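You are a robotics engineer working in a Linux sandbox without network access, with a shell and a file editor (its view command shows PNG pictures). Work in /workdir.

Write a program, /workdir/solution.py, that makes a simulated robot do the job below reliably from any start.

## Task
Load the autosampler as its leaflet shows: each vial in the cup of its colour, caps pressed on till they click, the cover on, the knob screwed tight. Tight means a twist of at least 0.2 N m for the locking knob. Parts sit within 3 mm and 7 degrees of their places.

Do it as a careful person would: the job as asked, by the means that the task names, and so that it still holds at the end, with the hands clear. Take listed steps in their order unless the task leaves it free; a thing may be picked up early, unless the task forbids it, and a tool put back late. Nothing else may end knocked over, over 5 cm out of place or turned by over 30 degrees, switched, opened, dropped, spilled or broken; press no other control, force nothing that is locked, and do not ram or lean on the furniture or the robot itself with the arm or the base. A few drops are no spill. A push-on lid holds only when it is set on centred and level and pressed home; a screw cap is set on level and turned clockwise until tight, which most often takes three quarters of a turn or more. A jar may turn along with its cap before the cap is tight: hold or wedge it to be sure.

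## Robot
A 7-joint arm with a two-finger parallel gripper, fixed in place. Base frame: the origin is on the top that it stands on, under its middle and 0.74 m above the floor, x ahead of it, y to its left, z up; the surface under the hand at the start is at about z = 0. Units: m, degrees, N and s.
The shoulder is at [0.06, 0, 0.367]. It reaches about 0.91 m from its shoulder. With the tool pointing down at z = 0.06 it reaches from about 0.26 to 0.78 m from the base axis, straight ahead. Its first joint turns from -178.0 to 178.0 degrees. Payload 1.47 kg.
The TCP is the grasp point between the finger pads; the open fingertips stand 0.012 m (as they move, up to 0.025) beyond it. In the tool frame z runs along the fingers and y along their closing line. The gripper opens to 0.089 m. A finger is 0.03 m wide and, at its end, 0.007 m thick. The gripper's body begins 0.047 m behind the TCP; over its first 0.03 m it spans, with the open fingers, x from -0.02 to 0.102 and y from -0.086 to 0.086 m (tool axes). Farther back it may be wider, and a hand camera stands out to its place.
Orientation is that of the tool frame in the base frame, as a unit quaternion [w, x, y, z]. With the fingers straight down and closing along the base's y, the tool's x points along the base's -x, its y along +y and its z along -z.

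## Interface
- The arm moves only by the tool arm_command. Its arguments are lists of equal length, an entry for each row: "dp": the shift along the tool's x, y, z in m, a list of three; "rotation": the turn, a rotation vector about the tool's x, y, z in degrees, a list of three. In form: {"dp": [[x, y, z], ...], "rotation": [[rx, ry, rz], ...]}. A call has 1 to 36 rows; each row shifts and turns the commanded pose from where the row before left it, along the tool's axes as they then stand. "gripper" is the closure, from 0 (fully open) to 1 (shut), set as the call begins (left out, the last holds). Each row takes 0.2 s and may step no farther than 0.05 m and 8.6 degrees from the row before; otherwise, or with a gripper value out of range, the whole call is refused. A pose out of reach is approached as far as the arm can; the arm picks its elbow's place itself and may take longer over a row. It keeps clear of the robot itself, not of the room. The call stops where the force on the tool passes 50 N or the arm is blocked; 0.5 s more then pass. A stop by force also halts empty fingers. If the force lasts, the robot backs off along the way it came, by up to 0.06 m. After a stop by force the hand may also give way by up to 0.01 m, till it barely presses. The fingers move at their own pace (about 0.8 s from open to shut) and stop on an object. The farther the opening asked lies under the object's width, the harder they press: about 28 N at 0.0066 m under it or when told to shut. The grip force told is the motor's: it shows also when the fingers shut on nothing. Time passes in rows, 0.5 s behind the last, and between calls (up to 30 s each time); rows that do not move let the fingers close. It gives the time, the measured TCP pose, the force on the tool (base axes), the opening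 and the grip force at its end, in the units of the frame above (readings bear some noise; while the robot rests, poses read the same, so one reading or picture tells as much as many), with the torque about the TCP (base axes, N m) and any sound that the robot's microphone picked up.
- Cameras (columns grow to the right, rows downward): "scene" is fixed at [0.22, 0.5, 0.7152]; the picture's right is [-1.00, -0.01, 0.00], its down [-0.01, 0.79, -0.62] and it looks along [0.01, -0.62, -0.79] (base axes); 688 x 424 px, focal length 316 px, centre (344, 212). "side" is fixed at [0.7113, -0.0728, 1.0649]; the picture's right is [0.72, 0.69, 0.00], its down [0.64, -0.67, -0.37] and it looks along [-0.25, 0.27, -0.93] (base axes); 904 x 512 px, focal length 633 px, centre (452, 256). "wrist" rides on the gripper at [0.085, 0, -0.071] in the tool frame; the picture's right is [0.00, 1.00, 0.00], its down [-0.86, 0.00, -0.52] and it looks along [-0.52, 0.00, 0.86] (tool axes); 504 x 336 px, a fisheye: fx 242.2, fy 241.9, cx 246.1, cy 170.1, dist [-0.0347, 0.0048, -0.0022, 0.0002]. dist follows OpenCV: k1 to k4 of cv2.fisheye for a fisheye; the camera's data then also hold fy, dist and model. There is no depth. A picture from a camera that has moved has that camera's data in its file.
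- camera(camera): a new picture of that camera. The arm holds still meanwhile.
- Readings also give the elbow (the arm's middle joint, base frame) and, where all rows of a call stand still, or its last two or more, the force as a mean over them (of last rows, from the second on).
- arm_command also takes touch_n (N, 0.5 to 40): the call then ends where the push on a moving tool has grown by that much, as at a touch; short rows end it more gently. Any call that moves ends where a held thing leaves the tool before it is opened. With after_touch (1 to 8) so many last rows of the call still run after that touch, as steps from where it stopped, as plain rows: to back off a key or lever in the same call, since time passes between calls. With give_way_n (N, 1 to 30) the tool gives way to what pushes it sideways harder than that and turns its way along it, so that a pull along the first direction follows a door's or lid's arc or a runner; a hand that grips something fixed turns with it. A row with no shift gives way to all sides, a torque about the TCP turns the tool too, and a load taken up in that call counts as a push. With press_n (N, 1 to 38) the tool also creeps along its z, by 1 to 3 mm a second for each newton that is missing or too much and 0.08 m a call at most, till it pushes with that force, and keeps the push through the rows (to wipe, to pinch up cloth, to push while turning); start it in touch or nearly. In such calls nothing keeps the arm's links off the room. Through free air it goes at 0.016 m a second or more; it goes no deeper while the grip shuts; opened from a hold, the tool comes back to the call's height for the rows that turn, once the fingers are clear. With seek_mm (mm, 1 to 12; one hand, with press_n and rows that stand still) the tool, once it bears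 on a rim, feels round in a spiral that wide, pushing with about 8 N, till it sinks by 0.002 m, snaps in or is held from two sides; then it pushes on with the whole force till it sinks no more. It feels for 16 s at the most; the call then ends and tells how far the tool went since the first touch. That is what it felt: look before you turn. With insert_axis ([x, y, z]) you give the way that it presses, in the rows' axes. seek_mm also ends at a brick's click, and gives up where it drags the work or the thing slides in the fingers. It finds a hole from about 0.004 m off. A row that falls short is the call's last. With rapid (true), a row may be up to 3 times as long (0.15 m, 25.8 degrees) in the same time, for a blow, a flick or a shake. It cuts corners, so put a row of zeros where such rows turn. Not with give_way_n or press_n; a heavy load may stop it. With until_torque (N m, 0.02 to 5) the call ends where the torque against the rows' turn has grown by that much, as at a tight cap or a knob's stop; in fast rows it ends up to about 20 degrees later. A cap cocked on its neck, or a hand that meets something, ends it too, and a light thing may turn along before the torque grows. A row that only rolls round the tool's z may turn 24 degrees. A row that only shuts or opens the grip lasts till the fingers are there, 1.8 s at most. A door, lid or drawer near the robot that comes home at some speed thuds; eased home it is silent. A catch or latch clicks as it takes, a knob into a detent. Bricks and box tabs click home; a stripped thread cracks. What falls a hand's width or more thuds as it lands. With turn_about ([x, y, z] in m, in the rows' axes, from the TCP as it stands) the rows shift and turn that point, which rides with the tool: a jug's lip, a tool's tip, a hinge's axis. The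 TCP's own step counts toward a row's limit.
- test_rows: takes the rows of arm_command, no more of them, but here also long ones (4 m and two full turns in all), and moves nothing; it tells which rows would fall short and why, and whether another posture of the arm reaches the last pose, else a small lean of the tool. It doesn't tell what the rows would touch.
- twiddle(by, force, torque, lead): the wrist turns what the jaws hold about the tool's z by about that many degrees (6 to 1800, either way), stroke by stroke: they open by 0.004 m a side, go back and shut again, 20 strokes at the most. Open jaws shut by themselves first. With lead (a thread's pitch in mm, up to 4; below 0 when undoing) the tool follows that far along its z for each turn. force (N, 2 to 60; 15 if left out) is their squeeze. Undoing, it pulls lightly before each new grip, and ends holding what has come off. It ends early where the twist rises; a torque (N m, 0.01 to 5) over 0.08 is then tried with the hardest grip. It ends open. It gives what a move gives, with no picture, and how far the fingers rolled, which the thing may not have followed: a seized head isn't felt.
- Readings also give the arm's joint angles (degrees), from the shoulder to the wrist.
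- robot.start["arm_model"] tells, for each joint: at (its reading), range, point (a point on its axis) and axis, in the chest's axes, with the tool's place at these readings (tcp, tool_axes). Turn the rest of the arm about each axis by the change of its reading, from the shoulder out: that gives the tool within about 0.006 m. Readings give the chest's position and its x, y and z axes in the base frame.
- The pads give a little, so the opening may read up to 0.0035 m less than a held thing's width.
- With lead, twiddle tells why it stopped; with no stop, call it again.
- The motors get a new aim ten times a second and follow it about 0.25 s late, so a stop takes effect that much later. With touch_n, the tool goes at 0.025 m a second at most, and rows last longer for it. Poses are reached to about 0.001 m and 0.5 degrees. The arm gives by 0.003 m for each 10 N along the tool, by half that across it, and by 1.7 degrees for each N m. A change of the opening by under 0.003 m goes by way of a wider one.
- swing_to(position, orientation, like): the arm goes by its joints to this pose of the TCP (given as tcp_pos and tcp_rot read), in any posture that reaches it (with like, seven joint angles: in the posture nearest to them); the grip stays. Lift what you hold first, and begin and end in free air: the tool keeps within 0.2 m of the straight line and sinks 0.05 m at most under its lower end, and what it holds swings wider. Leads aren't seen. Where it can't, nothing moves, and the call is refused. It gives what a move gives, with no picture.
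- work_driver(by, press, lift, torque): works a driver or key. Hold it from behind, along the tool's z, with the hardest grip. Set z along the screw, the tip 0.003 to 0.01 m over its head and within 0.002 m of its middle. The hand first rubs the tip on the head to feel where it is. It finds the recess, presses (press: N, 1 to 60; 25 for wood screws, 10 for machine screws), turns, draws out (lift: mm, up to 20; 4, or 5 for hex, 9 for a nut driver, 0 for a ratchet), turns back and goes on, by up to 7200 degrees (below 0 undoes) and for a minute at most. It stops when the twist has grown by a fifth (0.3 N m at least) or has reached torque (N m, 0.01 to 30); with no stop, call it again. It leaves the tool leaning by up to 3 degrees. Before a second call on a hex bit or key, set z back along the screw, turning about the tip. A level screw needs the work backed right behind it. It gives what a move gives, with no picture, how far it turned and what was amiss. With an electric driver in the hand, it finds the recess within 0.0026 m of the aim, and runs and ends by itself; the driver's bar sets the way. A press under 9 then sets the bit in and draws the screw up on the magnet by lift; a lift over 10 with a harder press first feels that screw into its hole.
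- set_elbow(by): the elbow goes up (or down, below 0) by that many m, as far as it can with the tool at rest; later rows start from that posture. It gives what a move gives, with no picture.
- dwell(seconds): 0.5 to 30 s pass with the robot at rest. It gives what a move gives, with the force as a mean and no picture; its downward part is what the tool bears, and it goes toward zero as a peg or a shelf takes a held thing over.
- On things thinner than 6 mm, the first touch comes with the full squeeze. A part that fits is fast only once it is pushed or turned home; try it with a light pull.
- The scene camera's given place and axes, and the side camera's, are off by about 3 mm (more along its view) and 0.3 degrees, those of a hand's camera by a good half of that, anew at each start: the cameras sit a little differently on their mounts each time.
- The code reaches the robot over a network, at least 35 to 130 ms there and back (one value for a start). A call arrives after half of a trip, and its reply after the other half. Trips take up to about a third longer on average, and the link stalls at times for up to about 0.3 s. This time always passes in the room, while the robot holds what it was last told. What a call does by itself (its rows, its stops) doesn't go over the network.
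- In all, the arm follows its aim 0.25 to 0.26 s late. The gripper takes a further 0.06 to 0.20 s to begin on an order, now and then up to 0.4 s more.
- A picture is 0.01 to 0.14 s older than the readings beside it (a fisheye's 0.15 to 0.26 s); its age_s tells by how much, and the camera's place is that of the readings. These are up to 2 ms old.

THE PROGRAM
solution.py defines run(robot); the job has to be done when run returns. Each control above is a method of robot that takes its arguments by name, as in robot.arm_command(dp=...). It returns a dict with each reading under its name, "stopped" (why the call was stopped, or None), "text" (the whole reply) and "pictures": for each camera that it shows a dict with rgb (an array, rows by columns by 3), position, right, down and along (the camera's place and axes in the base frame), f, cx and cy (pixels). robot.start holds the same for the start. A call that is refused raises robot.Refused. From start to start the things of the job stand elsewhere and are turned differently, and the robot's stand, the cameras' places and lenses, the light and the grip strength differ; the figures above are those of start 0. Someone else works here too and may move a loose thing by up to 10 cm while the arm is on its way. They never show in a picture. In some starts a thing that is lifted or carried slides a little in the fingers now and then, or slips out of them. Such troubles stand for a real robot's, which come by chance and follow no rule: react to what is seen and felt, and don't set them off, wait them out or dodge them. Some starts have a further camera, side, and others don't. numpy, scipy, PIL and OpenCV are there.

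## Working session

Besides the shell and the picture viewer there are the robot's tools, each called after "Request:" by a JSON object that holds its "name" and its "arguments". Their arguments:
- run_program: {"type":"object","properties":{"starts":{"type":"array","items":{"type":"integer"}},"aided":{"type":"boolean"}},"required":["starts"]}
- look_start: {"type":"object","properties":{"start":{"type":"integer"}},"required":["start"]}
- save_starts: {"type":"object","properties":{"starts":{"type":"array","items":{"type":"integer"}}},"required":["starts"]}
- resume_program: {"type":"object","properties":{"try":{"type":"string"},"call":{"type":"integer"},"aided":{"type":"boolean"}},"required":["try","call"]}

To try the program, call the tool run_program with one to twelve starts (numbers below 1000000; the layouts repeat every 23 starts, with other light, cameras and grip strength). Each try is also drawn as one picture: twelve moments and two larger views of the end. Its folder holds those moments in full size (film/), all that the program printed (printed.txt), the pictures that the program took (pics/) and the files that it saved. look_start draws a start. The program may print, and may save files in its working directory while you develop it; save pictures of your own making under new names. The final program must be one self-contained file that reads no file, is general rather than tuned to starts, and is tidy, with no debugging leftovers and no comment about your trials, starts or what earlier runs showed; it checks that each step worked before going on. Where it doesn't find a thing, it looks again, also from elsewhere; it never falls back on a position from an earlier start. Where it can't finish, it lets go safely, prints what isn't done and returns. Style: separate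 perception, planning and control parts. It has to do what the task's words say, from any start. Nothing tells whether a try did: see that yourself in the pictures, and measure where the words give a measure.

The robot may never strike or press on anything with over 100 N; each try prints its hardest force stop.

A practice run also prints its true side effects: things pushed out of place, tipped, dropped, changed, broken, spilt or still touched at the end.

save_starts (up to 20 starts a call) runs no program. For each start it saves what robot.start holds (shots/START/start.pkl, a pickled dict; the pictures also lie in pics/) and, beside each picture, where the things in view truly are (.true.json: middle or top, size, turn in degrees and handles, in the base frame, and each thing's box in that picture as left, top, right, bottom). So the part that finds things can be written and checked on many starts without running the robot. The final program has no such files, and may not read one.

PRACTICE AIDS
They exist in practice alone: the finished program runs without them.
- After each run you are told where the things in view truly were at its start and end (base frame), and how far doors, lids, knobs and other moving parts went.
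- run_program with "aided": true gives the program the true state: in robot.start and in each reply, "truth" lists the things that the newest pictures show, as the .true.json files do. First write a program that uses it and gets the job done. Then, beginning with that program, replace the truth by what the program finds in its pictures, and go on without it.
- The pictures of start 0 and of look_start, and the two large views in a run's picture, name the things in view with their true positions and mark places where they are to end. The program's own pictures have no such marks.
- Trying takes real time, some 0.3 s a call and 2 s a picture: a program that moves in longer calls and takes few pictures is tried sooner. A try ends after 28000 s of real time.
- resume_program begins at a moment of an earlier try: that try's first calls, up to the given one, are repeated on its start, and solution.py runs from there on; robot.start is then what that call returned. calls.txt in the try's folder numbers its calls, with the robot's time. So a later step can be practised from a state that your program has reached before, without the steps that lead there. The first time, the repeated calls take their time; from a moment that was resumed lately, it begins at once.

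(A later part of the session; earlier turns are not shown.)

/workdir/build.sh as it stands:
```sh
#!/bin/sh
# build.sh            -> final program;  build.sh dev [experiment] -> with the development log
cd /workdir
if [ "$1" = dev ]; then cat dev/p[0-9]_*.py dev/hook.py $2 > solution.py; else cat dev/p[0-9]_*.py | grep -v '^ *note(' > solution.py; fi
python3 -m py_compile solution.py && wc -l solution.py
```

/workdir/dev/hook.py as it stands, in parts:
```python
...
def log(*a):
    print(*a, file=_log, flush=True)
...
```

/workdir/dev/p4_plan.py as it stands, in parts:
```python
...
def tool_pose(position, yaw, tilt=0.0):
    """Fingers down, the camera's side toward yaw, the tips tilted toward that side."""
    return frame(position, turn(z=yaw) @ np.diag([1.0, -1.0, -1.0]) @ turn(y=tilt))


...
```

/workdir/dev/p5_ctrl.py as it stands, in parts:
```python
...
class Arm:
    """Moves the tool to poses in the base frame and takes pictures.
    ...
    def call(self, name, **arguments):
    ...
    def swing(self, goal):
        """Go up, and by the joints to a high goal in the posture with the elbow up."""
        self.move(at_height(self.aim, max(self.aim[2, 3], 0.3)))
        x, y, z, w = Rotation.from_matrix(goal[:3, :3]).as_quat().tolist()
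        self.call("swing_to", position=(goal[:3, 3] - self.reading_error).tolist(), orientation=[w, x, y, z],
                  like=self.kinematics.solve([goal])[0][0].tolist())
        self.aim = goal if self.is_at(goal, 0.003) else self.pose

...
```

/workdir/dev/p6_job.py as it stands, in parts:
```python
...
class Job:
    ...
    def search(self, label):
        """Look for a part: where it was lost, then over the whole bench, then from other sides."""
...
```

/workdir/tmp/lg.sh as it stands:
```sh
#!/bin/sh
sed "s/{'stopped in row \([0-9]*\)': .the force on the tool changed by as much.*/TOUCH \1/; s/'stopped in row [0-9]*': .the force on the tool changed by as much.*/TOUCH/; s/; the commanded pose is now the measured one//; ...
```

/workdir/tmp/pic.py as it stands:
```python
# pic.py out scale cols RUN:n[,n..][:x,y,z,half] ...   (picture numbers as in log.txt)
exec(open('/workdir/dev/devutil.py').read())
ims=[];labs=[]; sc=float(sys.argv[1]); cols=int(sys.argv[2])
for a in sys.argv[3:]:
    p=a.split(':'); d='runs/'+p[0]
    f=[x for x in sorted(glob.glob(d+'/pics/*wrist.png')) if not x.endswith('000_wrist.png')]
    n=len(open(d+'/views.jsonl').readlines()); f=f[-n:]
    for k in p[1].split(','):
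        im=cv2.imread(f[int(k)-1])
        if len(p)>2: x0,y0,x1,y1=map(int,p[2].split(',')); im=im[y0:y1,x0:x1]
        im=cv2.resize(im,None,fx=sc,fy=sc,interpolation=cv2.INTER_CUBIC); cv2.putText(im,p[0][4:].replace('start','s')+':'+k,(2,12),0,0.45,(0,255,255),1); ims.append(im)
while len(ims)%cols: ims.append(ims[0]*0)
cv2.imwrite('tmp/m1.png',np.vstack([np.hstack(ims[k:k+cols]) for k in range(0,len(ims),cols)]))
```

```bash
cd /workdir && sh tmp/lg.sh runs/021_start48 200 | sed -n '/SLOT blue cap at cup 7/,$p' | grep -v picture | sed -n '1,4p;28,58p'; python3 - <<'E'
import json
for d,sel in (('runs/021_start54',lambda o:o['name']=='autosampler vial' and o['centre'][2]>0.05 and abs(o['centre'][0]-0.55)<0.03 and abs(o['centre'][1]-0.01)<0.03),('runs/021_start55',lambda o:o['name']=='vial carousel')):
    last=None
    for k,l in enumerate(open(d+'/views.jsonl')):
        t=[(o['centre'],o['tilt'],o['yaw']) for o in json.loads(l)['truth'] if 'centre' in o and sel(o)]
        if t!=last and k<80: print(k+1,t,end='; ')
        last=t
    print()
E
grep "^carousel\|^station" runs/021_start55/log.txt; grep "^seated" runs/021_start55/log.txt | cut -c1-90
```

```text
SLOT blue cap at cup 7
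 #298 623.6 n18 -> [405.6 90. 169.7] r-41 t-9.6 F [ 0.1 -0. -0.6] g33.7/0 q3=-7 
 #300 628.5 n21 -> [391.2 131.4 170.2] r42 t-10.1 F [ 0.3 0. -0. ] g33.7/0 q3=0 
near [('blue cap', 0.57, 0.0, array([0.2946, 0.0526, 0.012 ]))]
 #325 676.2 n1 {'gripper': 0.624} -> [383.4 117.2 27.1] r-5 t0.5 F [0. 0.1 0.1] g33.1/0 q3=-3 
 #326 678.5 n9 -> [382.5 117. 71.9] r-5 t0.5 F [ 0.1 -0.2 0. ] g33.1/0 q3=-12 
 #327 679.8 n1 {'gripper': 0.545} -> [382.5 117. 72.4] r-5 t0.5 F [ 0. -0. -0.1] g40.4/0 q3=-13 
 #328 683.4 n15 -> [382.8 117.2 97.2] r3 t0.2 F [0.4 0.2 0.2] g40.4/0 q3=-17 
hover blue cap was [382.5 116.4 12. ] d [-0.1 0.3 0. ] rot [0. 0. 0.] score 0.82
 #330 685.5 n7 -> [381.7 117.1 72.7] r3 t0.2 F [0.3 0. 0.2] g40.4/0 q3=-12 
 #331 688.7 n13 {'touch_n': 4.0} -> [383.2 116.1 27.2] r3 t0.2 F [-0.2 0.1 0.1] g40.4/0 q3=-3 
 #332 689.8 n1 {'gripper': 1.0} -> [383.2 116. 27.1] r3 t0.2 F [ 0.3 0.2 -0.1] g23.3/28 q3=-3 
picked blue cap was [382.9 115.7 12. ] d [-0.6 -0.5 -0. ] rot [ 0. 0. -0.] score 0.62
 #334 695.0 n22 -> [383.1 116.8 50.6] r-4 t0.5 F [ 0.2 0. -0.5] g23.3/28 q3=-9 
 #335 697.1 n9 {'touch_n': 2.0} -> [382.8 117. 26.9] r-4 t0.5 F [-0.4 0.5 0.2] g23.3/28 q3=-4 TOUCH 8
 #336 698.6 n1 {'gripper': 0.624} -> [382.8 116.9 26.8] r-4 t0.5 F [ 0.2 -0.1 0. ] g33.2/0 q3=-4 
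 #337 701.0 n9 -> [381.9 117. 71.9] r-4 t0.5 F [-0. 0.1 0.3] g33.2/0 q3=-15 
 #338 702.0 n1 {'gripper': 0.545} -> [381.9 117. 71.8] r-4 t0.5 F [ 0.1 0. -0. ] g40.6/0 q3=-15 
 #339 705.7 n15 -> [381.7 115.5 96.4] r3 t-0.1 F [ 0. -0. 0.] g40.6/0 q3=-19 
hover blue cap was [381.9 116.3 12. ] d [0.6 0.6 0. ] rot [0. 0. 0.] score 0.84
 #341 707.7 n7 -> [381.7 117.6 72.3] r3 t-0.1 F [-0.1 -0.1 0.2] g40.6/0 q3=-14 
 #342 710.9 n13 {'touch_n': 4.0} -> [383.1 117. 26.5] r3 t-0.1 F [-0.2 0.1 0.2] g40.6/0 q3=-4 
 #343 712.1 n1 {'gripper': 1.0} -> [382.9 117.4 26.5] r3 t-0.1 F [ 0.2 -0.2 0.2] g23.7/28 q3=-4 
picked blue cap was [382.4 116.8 12. ] d [ 0.1 -0.4 -0. ] rot [ 0. 0. -0.] score 0.67
 #345 717.2 n22 -> [381.4 118.1 51.7] r-5 t0.2 F [ 0.1 -0.1 -0.1] g23.7/28 q3=-11 
 #346 719.4 n9 {'touch_n': 2.0} -> [381.4 116.8 26.8] r-4 t0.2 F [0.3 0.4 1.3] g23.7/28 q3=-5 TOUCH 8
 #347 720.5 n1 {'gripper': 0.624} -> [381.3 116.8 26.7] r-4 t0.2 F [-0.1 -0.1 0. ] g33.5/0 q3=-5 
 #348 723.0 n9 -> [381.1 116.8 71.5] r-4 t0.2 F [0.2 0.1 0.3] g33.5/0 q3=-16 
 #349 724.3 n1 {'gripper': 0.545} -> [381.1 116.8 71.5] r-4 t0.2 F [-0. -0.1 -0.1] g40.5/0 q3=-16 
 #350 727.9 n15 -> [380.5 116.3 97. ] r3 t-0.0 F [-0. -0. 0.2] g40.5/0 q3=-21 
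hover blue cap was [380.9 116.1 12. ] d [-1. 4.7 0. ] rot [0. 0. 0.] score 0.76
 #352 728.9 n1 {'gripper': 0.545} -> [380.6 116.2 96.7] r3 t-0.0 F [-0.1 -0.2 0. ] g40.5/0 q3=-21 
 #353 731.3 n9 -> [379.5 120. 96.9] r2 t-0.0 F [ 0.2 -0.3 -0.1] g40.5/0 q3=-21 
hover blue cap was [379.9 120.8 12. ] d [-0. -0.1 0. ] rot [0. 0. 0.] score 0.78
 #355 733.4 n7 -> [378.7 119.7 72.4] r2 t-0.0 F [-0.1 0. -0.2] g40.5/0 q3=-15 
1 []; 35 [([0.54, 0.011, 0.11], 1, -54.0)]; 36 [([0.541, 0.011, 0.082], 0, -53.0)]; 40 [([0.542, 0.01, 0.082], 0, -52.0)]; 56 [([0.542, 0.011, 0.082], 0, -53.0)]; 62 [([0.541, 0.011, 0.082], 0, -53.0)]; 70 [([0.541, 0.011, 0.082], 0, -55.0)]; 71 [([0.577, 0.019, 0.075], 117, -109.0)]; 
1 [([0.4, 0.655, 0.039], 0, -90.0)]; 19 [([0.375, 0.449, 0.185], 0, -90.0)]; 20 [([0.375, 0.45, 0.081], 0, -90.0)]; 26 [([0.375, 0.45, 0.081], 0, -89.0)]; 36 [([0.375, 0.451, 0.081], 0, -88.0)]; 44 [([0.375, 0.45, 0.081], 0, -90.0)]; 
station 0.68
carousel carousel was [375.1 450.9  48. ] d [-0.1  0.4  0. ] rot [0. 0. 0.] score 0.81
seated carousel was [375.1 450.9  48. ] d [-0.1  0.1  0. ] rot [0.  0.  0.1] score 0.79
seated white vial was [315.3 451.1  56. ] d [ 0.6 -1.6  0. ] rot [0. 0. 0.] score 0.59
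seated brown vial was [333.8 407.9  56. ] d [-0.1  0.5  0. ] rot [0. 0. 0.] score 0.58
seated yellow vial was [376.7 390.8  56. ] d [0.1 0.2 0. ] rot [0. 0. 0.] score 0.76
seated green vial was [419.3 410.4  56. ] d [-0.3 -0.6  0. ] rot [0. 0. 0.] score 0.75
seated purple vial was [435.4 453.2  56. ] d [-1.  -3.1  0. ] rot [0. 0. 0.] score 0.78
seated purple vial was [435.4 453.2  56. ] d [-0.9 -3.   0. ] rot [0. 0. 0.] score 0.80
```

```bash
cd /workdir && sh tmp/lg.sh runs/021_start54 250 | sed -n '/SLOT blue cap at cup 3/,$p' | sed -n '8,42p'; python3 tmp/pic.py 1.6 4 021_start54:68,69,70,71:130,90,370,290 021_start49:77,78,79,80:130,0,370,200
```

```text
 #229 485.1 n1 {'gripper': 1.0} -> [456.2 167.4 32.8] r-82 t0.1 F [-0. 0.1 -0. ] g23.6/28 q3=1 
 #230 picture 68 rerr [ 1.1 -0.5 0.1] pose-aim [-0.9 -0. 0.1]
picked blue cap was [456.5 166.8 6. ] d [-1.1 1.4 -0. ] rot [-0. 0. 0.] score 0.63
 #231 491.5 n28 -> [544.6 11.1 143.8] r6 t-0.1 F [ 0.1 -0. -0.2] g23.6/28 q3=2 
 #232 picture 69 rerr [ 1.3 -0.2 -0.1] pose-aim [1.2 0.4 0.3]
held blue cap was [-1.2 0.2 27.1] d [-0.7 0.1 -0.1] rot [-0. -3.8 -0. ] score 0.66
 before 0.61
 #233 493.1 n4 -> [544.9 12.9 140.2] r6 t-0.1 F [ 0.1 -0. -0.4] g23.6/28 q3=2 
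 #234 494.5 n7 {'touch_n': 3.0} -> [544.5 11.8 132.7] r6 t-0.1 F [ 0.2 -0.1 1.1] g23.6/28 q3=2 TOUCH 4
 #235 495.8 n5 {'touch_n': 7.0} -> [546.3 11.8 130.9] r6 t-0.1 F [-0.7 0.5 1.2] g23.6/28 q3=2 TOUCH 4
 #236 497.1 n6 {'touch_n': 7.0} -> [547. 11.8 130.5] r6 t-0.1 F [ 0. -0.2 0.4] g23.6/28 q3=2 TOUCH 3
 #237 498.9 n6 {'touch_n': 14.0} -> [548.3 12.1 125.5] r6 t0.2 F [-1.4 -0.3 10.9] g23.1/28 q3=2 
RETRY []
 #238 500.6 n6 -> [541.9 11. 137. ] r6 t-0.0 F [-0.3 0.2 0.2] g23.1/28 q3=2 
 #239 503.5 n11 -> [543.2 10.8 142.4] r5 t-0.3 F [-0. 0.1 -0.1] g23.1/27 q3=2 
 #240 picture 70 rerr [ 1.1 -0.2 0. ] pose-aim [-0.4 -0.1 -0.4]
held blue cap was [-1.2 0.2 27.1] d [-4.4 0.1 0.7] rot [ -0. -25.1 -0. ] score 0.77
 before 0.41
 #241 507.3 n15 -> [534.7 9.7 139.6] r6 t24.9 F [-0.1 -0.1 0.1] g23.1/28 q3=15 
 #242 509.3 n7 {'touch_n': 3.0} -> [534.5 10.2 125.2] r6 t24.8 F [-0.2 -0.1 -0.6] g23.1/28 q3=13 
 #243 510.7 n4 {'touch_n': 7.0} -> [535.6 9.8 122.2] r6 t25.5 F [-1.2 0.6 6.1] g23.1/28 q3=13 
 #244 511.9 n3 {'touch_n': 14.0} -> [535.9 9.8 122.1] r6 t25.5 F [-0.8 0.2 6.8] g23.1/28 q3=13 
RETRY []
 #245 513.9 n7 -> [533.6 10.2 142.5] r6 t25.1 F [-0.2 0.1 -0.1] g23.1/28 q3=15 
 #246 516.9 n12 -> [533.6 8.1 141.7] r14 t24.8 F [-0.3 -0.1 -0.2] g23.1/28 q3=29 
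 #247 picture 71 rerr [ 1.5 -0. 0. ] pose-aim [-0.9 -0.7 -1.3]
held blue cap was [-5.6 0.4 27.8] d [ 0.5 0. -1.4] rot [ 0. -8.4 0. ] score 0.82
 before 0.76
 #248 518.3 n3 -> [534.8 8.7 138.4] r13 t25.1 F [ 0. 0.1 -0.1] g23.1/28 q3=26 
 #249 520.3 n7 {'touch_n': 3.0} -> [535.4 9.6 123.7] r13 t25.1 F [0.1 0.1 0.1] g23.1/28 q3=23 
 #250 521.7 n4 {'touch_n': 7.0} -> [535.2 9.6 119.4] r13 t25.1 F [-0.1 -0. -0. ] g23.1/28 q3=22 
 #251 522.9 n3 {'touch_n': 14.0} -> [535.2 9.6 119.4] r13 t25.1 F [-0.1 -0.1 0. ] g23.1/28 q3=22 
RETRY []
 #252 524.8 n7 -> [536.9 10. 142.1] r13 t24.9 F [-0. -0.3 0.2] g23.1/28 q3=28 
TROUBLE it does not go on
```

View /workdir/tmp/m1.png

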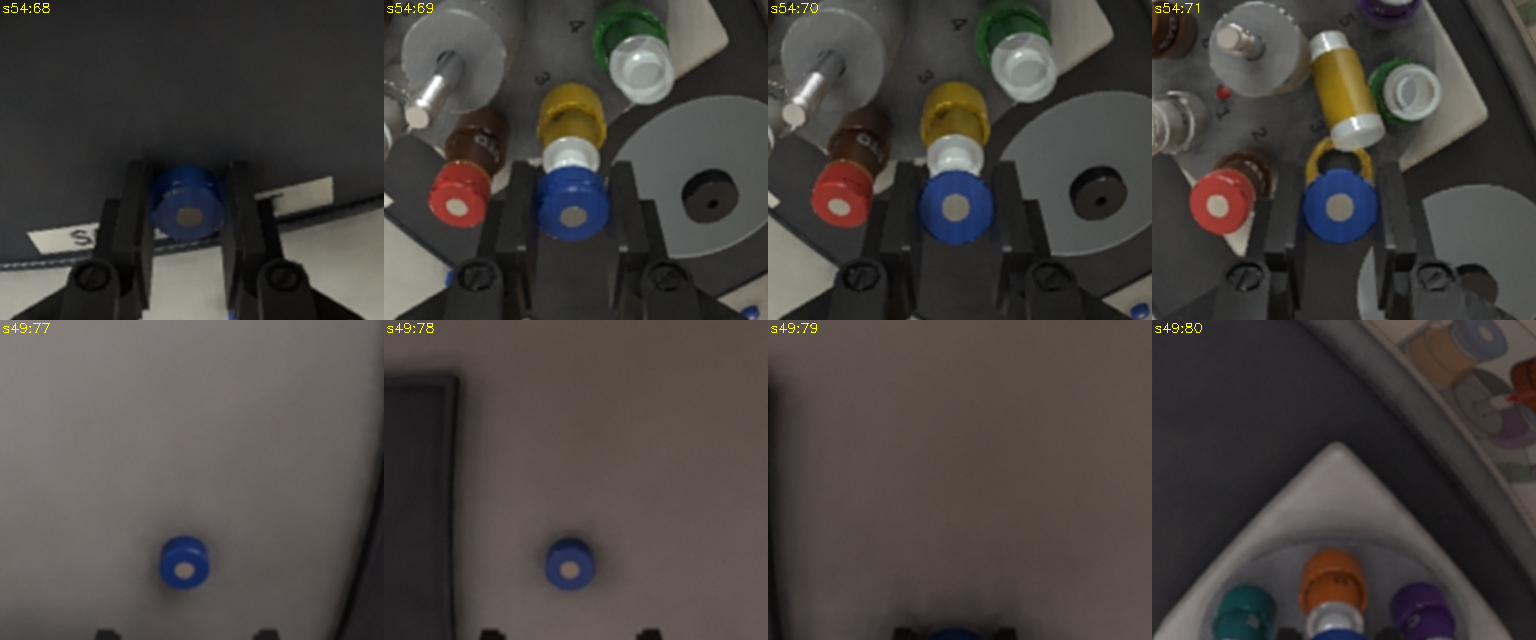

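```bash
cd /workdir && cat > tmp/f7.py <<'E'
import re,glob,sys,numpy as np,collections
S=collections.defaultdict(list)
for d in sys.argv[1:]:
    ls=open(d+'/log.txt').read().split('\n'); last=None
    for i,l in enumerate(ls):
        m=re.search(r'#\d+ \S+ \S+ n\d+ (\{.*?\})? ?-> \[(.*?)\] r(\S+) t(\S+) F \[(.*?)\]',l)
        if m: last=np.array(m.group(2).split(),float)
        if l.startswith('held') and float(l.split()[-1])<float(ls[i+1].split()[-1])+0.15:
            kind=l.split(' was')[0].split()[-1]
            e=np.array(re.search(r'pose-aim \[(.*?)\]',ls[i-1]).group(1).split(),float); aim=last-e
            u=(aim[:2]-[60,0])/np.linalg.norm(aim[:2]-[60,0]); v=np.array([-u[1],u[0]])
            S[kind,0,'pic'].append((e[:2]@u,e[:2]@v,0,0))
            for k,l2 in enumerate(ls[i+2:i+8]):
                m=re.search(r'#\d+ \S+ \S+ n\d+ (\{.*?\})? ?-> \[(.*?)\] r(\S+) t(\S+) F \[(.*?)\]',l2)
                if not m or 'gripper' in l2 or 'twid' in l2: break
                p=np.array(m.group(2).split(),float)-aim; F=np.array(m.group(5).split(),float)
                S[kind,k+1,(m.group(1) or '')[:16]+('T' if 'stopped' in l2 else '')].append((p[:2]@u,p[:2]@v,F[:2]@u,F[2]))
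for k in sorted(S):
    a=np.array(S[k])
    if len(a)>3: print(k,len(a),'mean',np.round(a.mean(0),2),'sd',np.round(a.std(0),2),'max',np.round(abs(a[:,:2]).max(0),1))
E
python3 tmp/f7.py runs/021_*; grep -h -m1 -o "stopped in row [0-9]*': 'the force on the tool changed.*" runs/021_start54/log.txt | head -2; grep -rh "row's line" runs/01[0-8]*/log.txt runs/01[0-8]*/printed.txt 2>/dev/null | head -2 | cut -c1-600
```

```text
('cap', 0, 'pic') 90 mean [ 0.06 -0.13  0.    0.  ] sd [0.61 0.65 0.   0.  ] max [2.1 2.9]
('cap', 1, '') 90 mean [ 0.06 -0.02  0.02 -0.04] sd [0.85 0.78 0.18 0.22] max [2.  2.5]
('cap', 2, "{'touch_n': 3.0}") 24 mean [-0.22  0.27  0.01  0.12] sd [0.92 0.87 0.22 0.58] max [1.8 1.9]
('cap', 2, "{'touch_n': 3.0}T") 66 mean [ 0.44 -0.07 -0.18  0.38] sd [0.83 0.79 0.56 0.72] max [2.5 2.6]
('cap', 3, "{'touch_n': 7.0}") 32 mean [ 0.22  0.25 -0.5   1.51] sd [0.97 0.72 0.93 2.33] max [2.3 2.2]
('cap', 3, "{'touch_n': 7.0}T") 37 mean [ 0.55  0.04 -0.52  1.74] sd [1.18 0.72 1.33 2.84] max [3.1 1.8]
('cap', 4, "{'touch_n': 14.0") 23 mean [ 0.11  0.39 -0.18  0.39] sd [0.84 0.81 0.76 2.25] max [2.6 2.2]
('cap', 4, "{'touch_n': 7.0}T") 9 mean [1.95 0.56 0.37 0.42] sd [0.78 0.53 0.53 0.55] max [3.6 1.3]
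('carousel', 0, 'pic') 11 mean [-0.05  0.02  0.    0.  ] sd [0.36 0.55 0.   0.  ] max [0.7 1.5]
('carousel', 1, '') 11 mean [ 0.12 -0.04  0.03 -2.64] sd [0.59 0.9  0.15 0.21] max [1.1 1.9]
('carousel', 2, "{'touch_n': 3.0}T") 11 mean [ 0.01 -0.11  0.04 -2.56] sd [0.53 0.69 0.6  0.62] max [0.9 1.5]
('cover', 0, 'pic') 7 mean [ 0.2  -0.45  0.    0.  ] sd [0.39 0.56 0.   0.  ] max [0.9 1.7]
('cover', 1, '') 7 mean [-0.2  -0.31  0.06 -0.99] sd [0.53 0.98 0.18 0.1 ] max [1.  1.8]
('cover', 2, "{'touch_n': 3.0}T") 7 mean [ 0.17 -0.34 -0.05 -0.14] sd [0.58 0.68 0.44 0.98] max [1.4 1.1]
('knob', 0, 'pic') 7 mean [-0.2  -0.19  0.    0.  ] sd [0.32 0.66 0.   0.  ] max [0.9 1. ]
('knob', 1, '') 7 mean [-0.1   0.05  0.14 -0.13] sd [0.67 0.61 0.11 0.12] max [1.1 1.3]
('knob', 2, "{'touch_n': 3.0}T") 7 mean [ 0.16 -0.04  0.34  0.11] sd [0.32 0.36 0.94 0.4 ] max [0.7 0.6]
('knob', 3, '') 6 mean [0.22 0.   0.62 0.03] sd [0.31 0.35 0.84 0.21] max [0.7 0.6]
('vial', 0, 'pic') 88 mean [-0.06 -0.06  0.    0.  ] sd [0.48 0.46 0.   0.  ] max [1.1 2.2]
('vial', 1, '') 88 mean [ 0.09 -0.04  0.02 -0.29] sd [0.89 0.84 0.2  0.2 ] max [2.5 2.6]
('vial', 2, "{'touch_n': 3.0}T") 88 mean [ 0.19 -0.1  -0.18  0.22] sd [0.86 0.85 0.61 0.66] max [2.6 2.4]
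('vial', 3, "{'touch_n': 7.0}") 5 mean [ 0.83 -0.21 -1.7   4.38] sd [0.33 0.68 0.66 0.4 ] max [1.3 1.1]
('vial', 3, "{'touch_n': 7.0}T") 32 mean [ 0.23  0.11 -1.12  1.16] sd [0.85 1.02 1.15 2.07] max [1.7 2.1]
('vial', 4, "{'press_n': 8.0,T") 13 mean [-0.95 -0.33 -1.53  4.64] sd [1.59 1.71 0.45 1.07] max [5.  4.9]
  #40 45.6 arm_c n4 {'touch_n': 6} -> [450.9 326.  106.8] r10 t-0.5 F [2.3, -2.0, -1.8] Tz 0.0 g33.6/28 [45, 28, -6, 119, 5, 33, -13] {'stopped in row 2': "the force on the tool changed by as much as was asked; the commanded pose now lies on the row's line, as far a"}
      TEXT clock: 45.6 | tcp_pos: [0.4502, 0.3255, 0.1067] | tcp_rot: [0.002, 0.907, 0.421, -0.004] | ft_force: [2.3, -2.0, -1.8] | wrist_torque: [-0.02, -0.05, 0.0] | finger_gap: 0.0336 | grip_force: 27.7 | joint angles: [45.4, 28.2, -5.5, 119.2, 4.7, 33.2, -13.2] | elbow: [0.1939, 0.1328, 0.5988] | joints allow a turn about the tool's z of: [220.0, -200.0] | chest position: [-0.0, 0.0, 0.3669] | chest axes: [[1.0, 0.0, 0.0], [0.0, 1.0, 0.0], [0.0, 0.0, 1.0]] | stopped in row 2: the force on the tool changed by as much as was asked; the commanded pose now lies on the row's line, as far along 
```

```bash
cd /workdir && cat > dev/e10.py <<'E'

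def run(robot):
    arm=Arm(robot); arm.swing(tool_pose([0.45,0.1,0.33],20))
    rng=np.random.default_rng(1); cmd=arm.aim.copy(); R=cmd[:3,:3]
    def step(d,n=1,rest=2,**k):
        d=np.array(d,float); cmd[:3,3]+=d
        arm.call('arm_command',dp=[(R.T@d/n).tolist()]*n+[[0,0,0]]*rest,rotation=[[0,0,0]]*(n+rest),**k)
        return (arm.pose-cmd)[:3,3]*1e3
    step([0,0,-0.1],8)
    out=[]
    for i in range(14):
        d=np.r_[rng.normal(0,0.03,2),0.012]; row=[step(d,8)]
        row.append(step([0,0,0],1,0)); row.append(step([0,0,0],1,9))
        row.append(step(-row[-1]*[1e-3,1e-3,0])); row.append(step([0,0,0],1,2))
        row.append(step([0,0,-0.002],2)); row.append(step([0,0,-0.002],4))
        row.append(step([0,0,-0.004],4,touch_n=3)); row.append(step([0,0,-0.004],2,touch_n=3))
        out.append(row); step(-d*[1,1,0],4,0)
    np.save('err.npy',np.array(out))
E
sh build.sh dev dev/e10.py
```

```text
1749 solution.py
```

Request:
{"name": "run_program", "arguments": {"starts": [0], "aided": true}}

```text
start 0: the program ran to its end; ended at 232 s after 143 calls; force stops 0; side effects: none; picture: runs/022_start0/film.png
truly, at the start (base frame, m): vial carousel middle [0.245, 0.35, 0.039], turned 0.0 degrees; blank vial middle [0.526, 0.092, 0.026], turned -23.0 degrees; standard vial middle [0.372, 0.205, 0.032], turned -40.0 degrees; autosampler vial middle [0.131, 0.327, 0.032], turned -22.0 degrees; autosampler vial middle [0.442, 0.055, 0.026], turned -131.0 degrees; autosampler vial middle [0.335, 0.024, 0.026], turned 71.0 degrees; autosampler vial middle [0.292, 0.094, 0.026], turned 136.0 degrees; autosampler vial middle [0.07, 0.334, 0.026], turned 125.0 degrees; standard vial middle [0.257, 0.193, 0.032], turned -118.0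 degrees; carousel cover middle [0.645, 0.35, 0.015], turned 0.0 degrees; snap cap middle [0.633, 0.095, 0.006], turned 106.0 degrees; snap cap middle [0.36, 0.159, 0.012], turned -79.0 degrees; snap cap middle [0.513, 0.199, 0.012], turned 115.0 degrees; snap cap middle [0.585, 0.221, 0.012], turned -174.0 degrees; snap cap middle [0.673, 0.219, 0.012], turned 100.0 degrees; snap cap middle [0.558, 0.178, 0.012], turned -53.0 degrees
truly, at the end (base frame, m): vial carousel middle [0.245, 0.35, 0.039], turned 0.0 degrees; blank vial middle [0.526, 0.092, 0.026], turned -23.0 degrees; standard vial middle [0.372, 0.205, 0.032], turned -40.0 degrees; autosampler vial middle [0.131, 0.327, 0.032], turned -22.0 degrees; autosampler vial middle [0.442, 0.055, 0.026], turned -131.0 degrees; autosampler vial middle [0.335, 0.024, 0.026], turned 71.0 degrees; autosampler vial middle [0.292, 0.094, 0.026], turned 136.0 degrees; autosampler vial middle [0.07, 0.334, 0.026], turned 125.0 degrees; standard vial middle [0.257, 0.193, 0.032], turned -118.0 degrees; carousel cover middle [0.645, 0.35, 0.015], turned 0.0 degrees; snap cap middle [0.633, 0.095, 0.006], turned 106.0 degrees; snap cap middle [0.36, 0.159, 0.012], turned -79.0 degrees; snap cap middle [0.513, 0.199, 0.012], turned 115.0 degrees; snap cap middle [0.585, 0.221, 0.012], turned -174.0 degrees; snap cap middle [0.673, 0.219, 0.012], turned 100.0 degrees; snap cap middle [0.558, 0.178, 0.012], turned -53.0 degrees
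```

```bash
cd /workdir && python3 - <<'E'
import numpy as np
np.set_printoptions(precision=2,suppress=True,linewidth=170)
a=np.load('runs/022_start0/err.npy')
print(a[:8,:,0]); print(a[:8,:,1])
print('sd',a.std(0).T)
print('sd of change',np.diff(a,axis=1).std(0).T)
x=(a[...,:2]-a[...,:2].mean((0,1))).transpose(0,2,1).reshape(-1,9); print(np.corrcoef(x.T))
E
```

```text
[[-0.57 -0.67 -0.67 -0.24 -0.14 -1.04  0.66  0.26  0.26]
 [ 0.92  0.82  0.82  0.24  0.34 -0.06  0.24  0.64  1.54]
 [ 1.19  1.09  1.09  0.28  0.28  0.28  0.78  0.88  0.38]
 [ 1.15  1.05  1.05  1.1   1.1   0.2   0.6   1.    1.  ]
 [ 0.86  0.76  0.76  1.51  1.51  1.31  1.21  2.11  2.21]
 [ 1.3   1.2   1.2   0.8   0.9   1.8   1.8   0.9   0.7 ]
 [ 1.14  1.24  1.24  1.29  1.29  0.69  1.69  1.79  1.69]
 [ 2.06  2.06  2.06  1.92  1.92  1.42  0.12  1.52  1.62]]
[[0.85 0.75 0.75 0.7  0.6  0.3  0.3  0.5  0.5 ]
 [1.25 1.25 1.25 1.19 1.29 0.99 0.09 0.19 1.09]
 [1.81 1.71 1.71 0.71 0.71 1.81 0.91 0.91 0.91]
 [0.57 0.47 0.47 0.94 0.94 1.04 0.84 1.64 0.54]
 [0.15 0.15 0.15 0.3  0.3  0.4  1.5  1.8  1.6 ]
 [0.82 0.82 0.82 1.45 1.35 1.45 1.45 0.25 0.45]
 [1.34 1.34 1.34 1.67 1.67 1.27 1.27 1.27 1.27]
 [2.02 1.92 1.92 1.74 1.74 1.64 1.44 1.14 1.34]]
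sd [[0.82 0.87 0.87 1.04 1.03 1.13 0.78 0.86 0.75]
 [0.52 0.51 0.51 0.67 0.67 0.54 0.43 0.64 0.35]
 [0.53 0.51 0.52 0.54 0.52 0.46 0.47 0.58 0.65]]
sd of change [[0.08 0.03 0.48 0.05 0.58 0.79 0.6  0.42]
 [0.07 0.   0.55 0.05 0.69 0.53 0.6  0.53]
 [0.07 0.03 0.46 0.05 0.41 0.71 0.58 0.82]]
[[1.   0.99 0.99 0.78 0.79 0.74 0.34 0.34 0.56]
 [0.99 1.   1.   0.81 0.81 0.74 0.37 0.35 0.57]
 [0.99 1.   1.   0.81 0.81 0.74 0.38 0.36 0.58]
 [0.78 0.81 0.81 1.   1.   0.72 0.53 0.43 0.62]
 [0.79 0.81 0.81 1.   1.   0.73 0.53 0.44 0.63]
 [0.74 0.74 0.74 0.72 0.73 1.   0.65 0.56 0.57]
 [0.34 0.37 0.38 0.53 0.53 0.65 1.   0.63 0.49]
 [0.34 0.35 0.36 0.43 0.44 0.56 0.63 1.   0.78]
 [0.56 0.57 0.58 0.62 0.63 0.57 0.49 0.78 1.  ]]
```

```bash
cd /workdir; ls; ls dev tmp; cat build.sh; wc -l dev/p*.py
```

```text
__pycache__
build.sh
data
dev
pics
runs
shots
solution.py
start0
tmp
dev:
devutil.py
e1.py
e10.py
e2.py
e3.py
e4.py
e5.py
e6.py
e7.py
e8.py
e9.py
hook.py
lib0.py
p0_head.py
p1_dims.py
p2_view.py
p3_parts.py
p4_plan.py
p5_ctrl.py
p6_job.py

tmp:
c1.py
c2.py
c3.py
c4.py
c5.py
c6.py
c7.py
c8.py
cal.pkl
cam.py
cand.pkl
col.pkl
d1.py
d2.py
d3.py
d4.py
d5.py
f1.py
f2.py
f3.py
f4.py
f5.py
f6.py
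f7.py
geo1.py
geo2.py
geo3.py
last.sh
lastm.py
lg.sh
m1.png
m2.png
mont.py
o1.txt
o2.txt
pic.py
scene.pkl
t1.py
t2.py
t3.py
t4.py
tr.py
#!/bin/sh
# build.sh            -> final program;  build.sh dev [experiment] -> with the development log
cd /workdir
if [ "$1" = dev ]; then cat dev/p[0-9]_*.py dev/hook.py $2 > solution.py; else cat dev/p[0-9]_*.py | grep -v '^ *note(' > solution.py; fi
python3 -m py_compile solution.py && wc -l solution.py
   96 dev/p0_head.py
  131 dev/p1_dims.py
  322 dev/p2_view.py
  302 dev/p3_parts.py
  335 dev/p4_plan.py
  113 dev/p5_ctrl.py
  399 dev/p6_job.py
 1698 total
```

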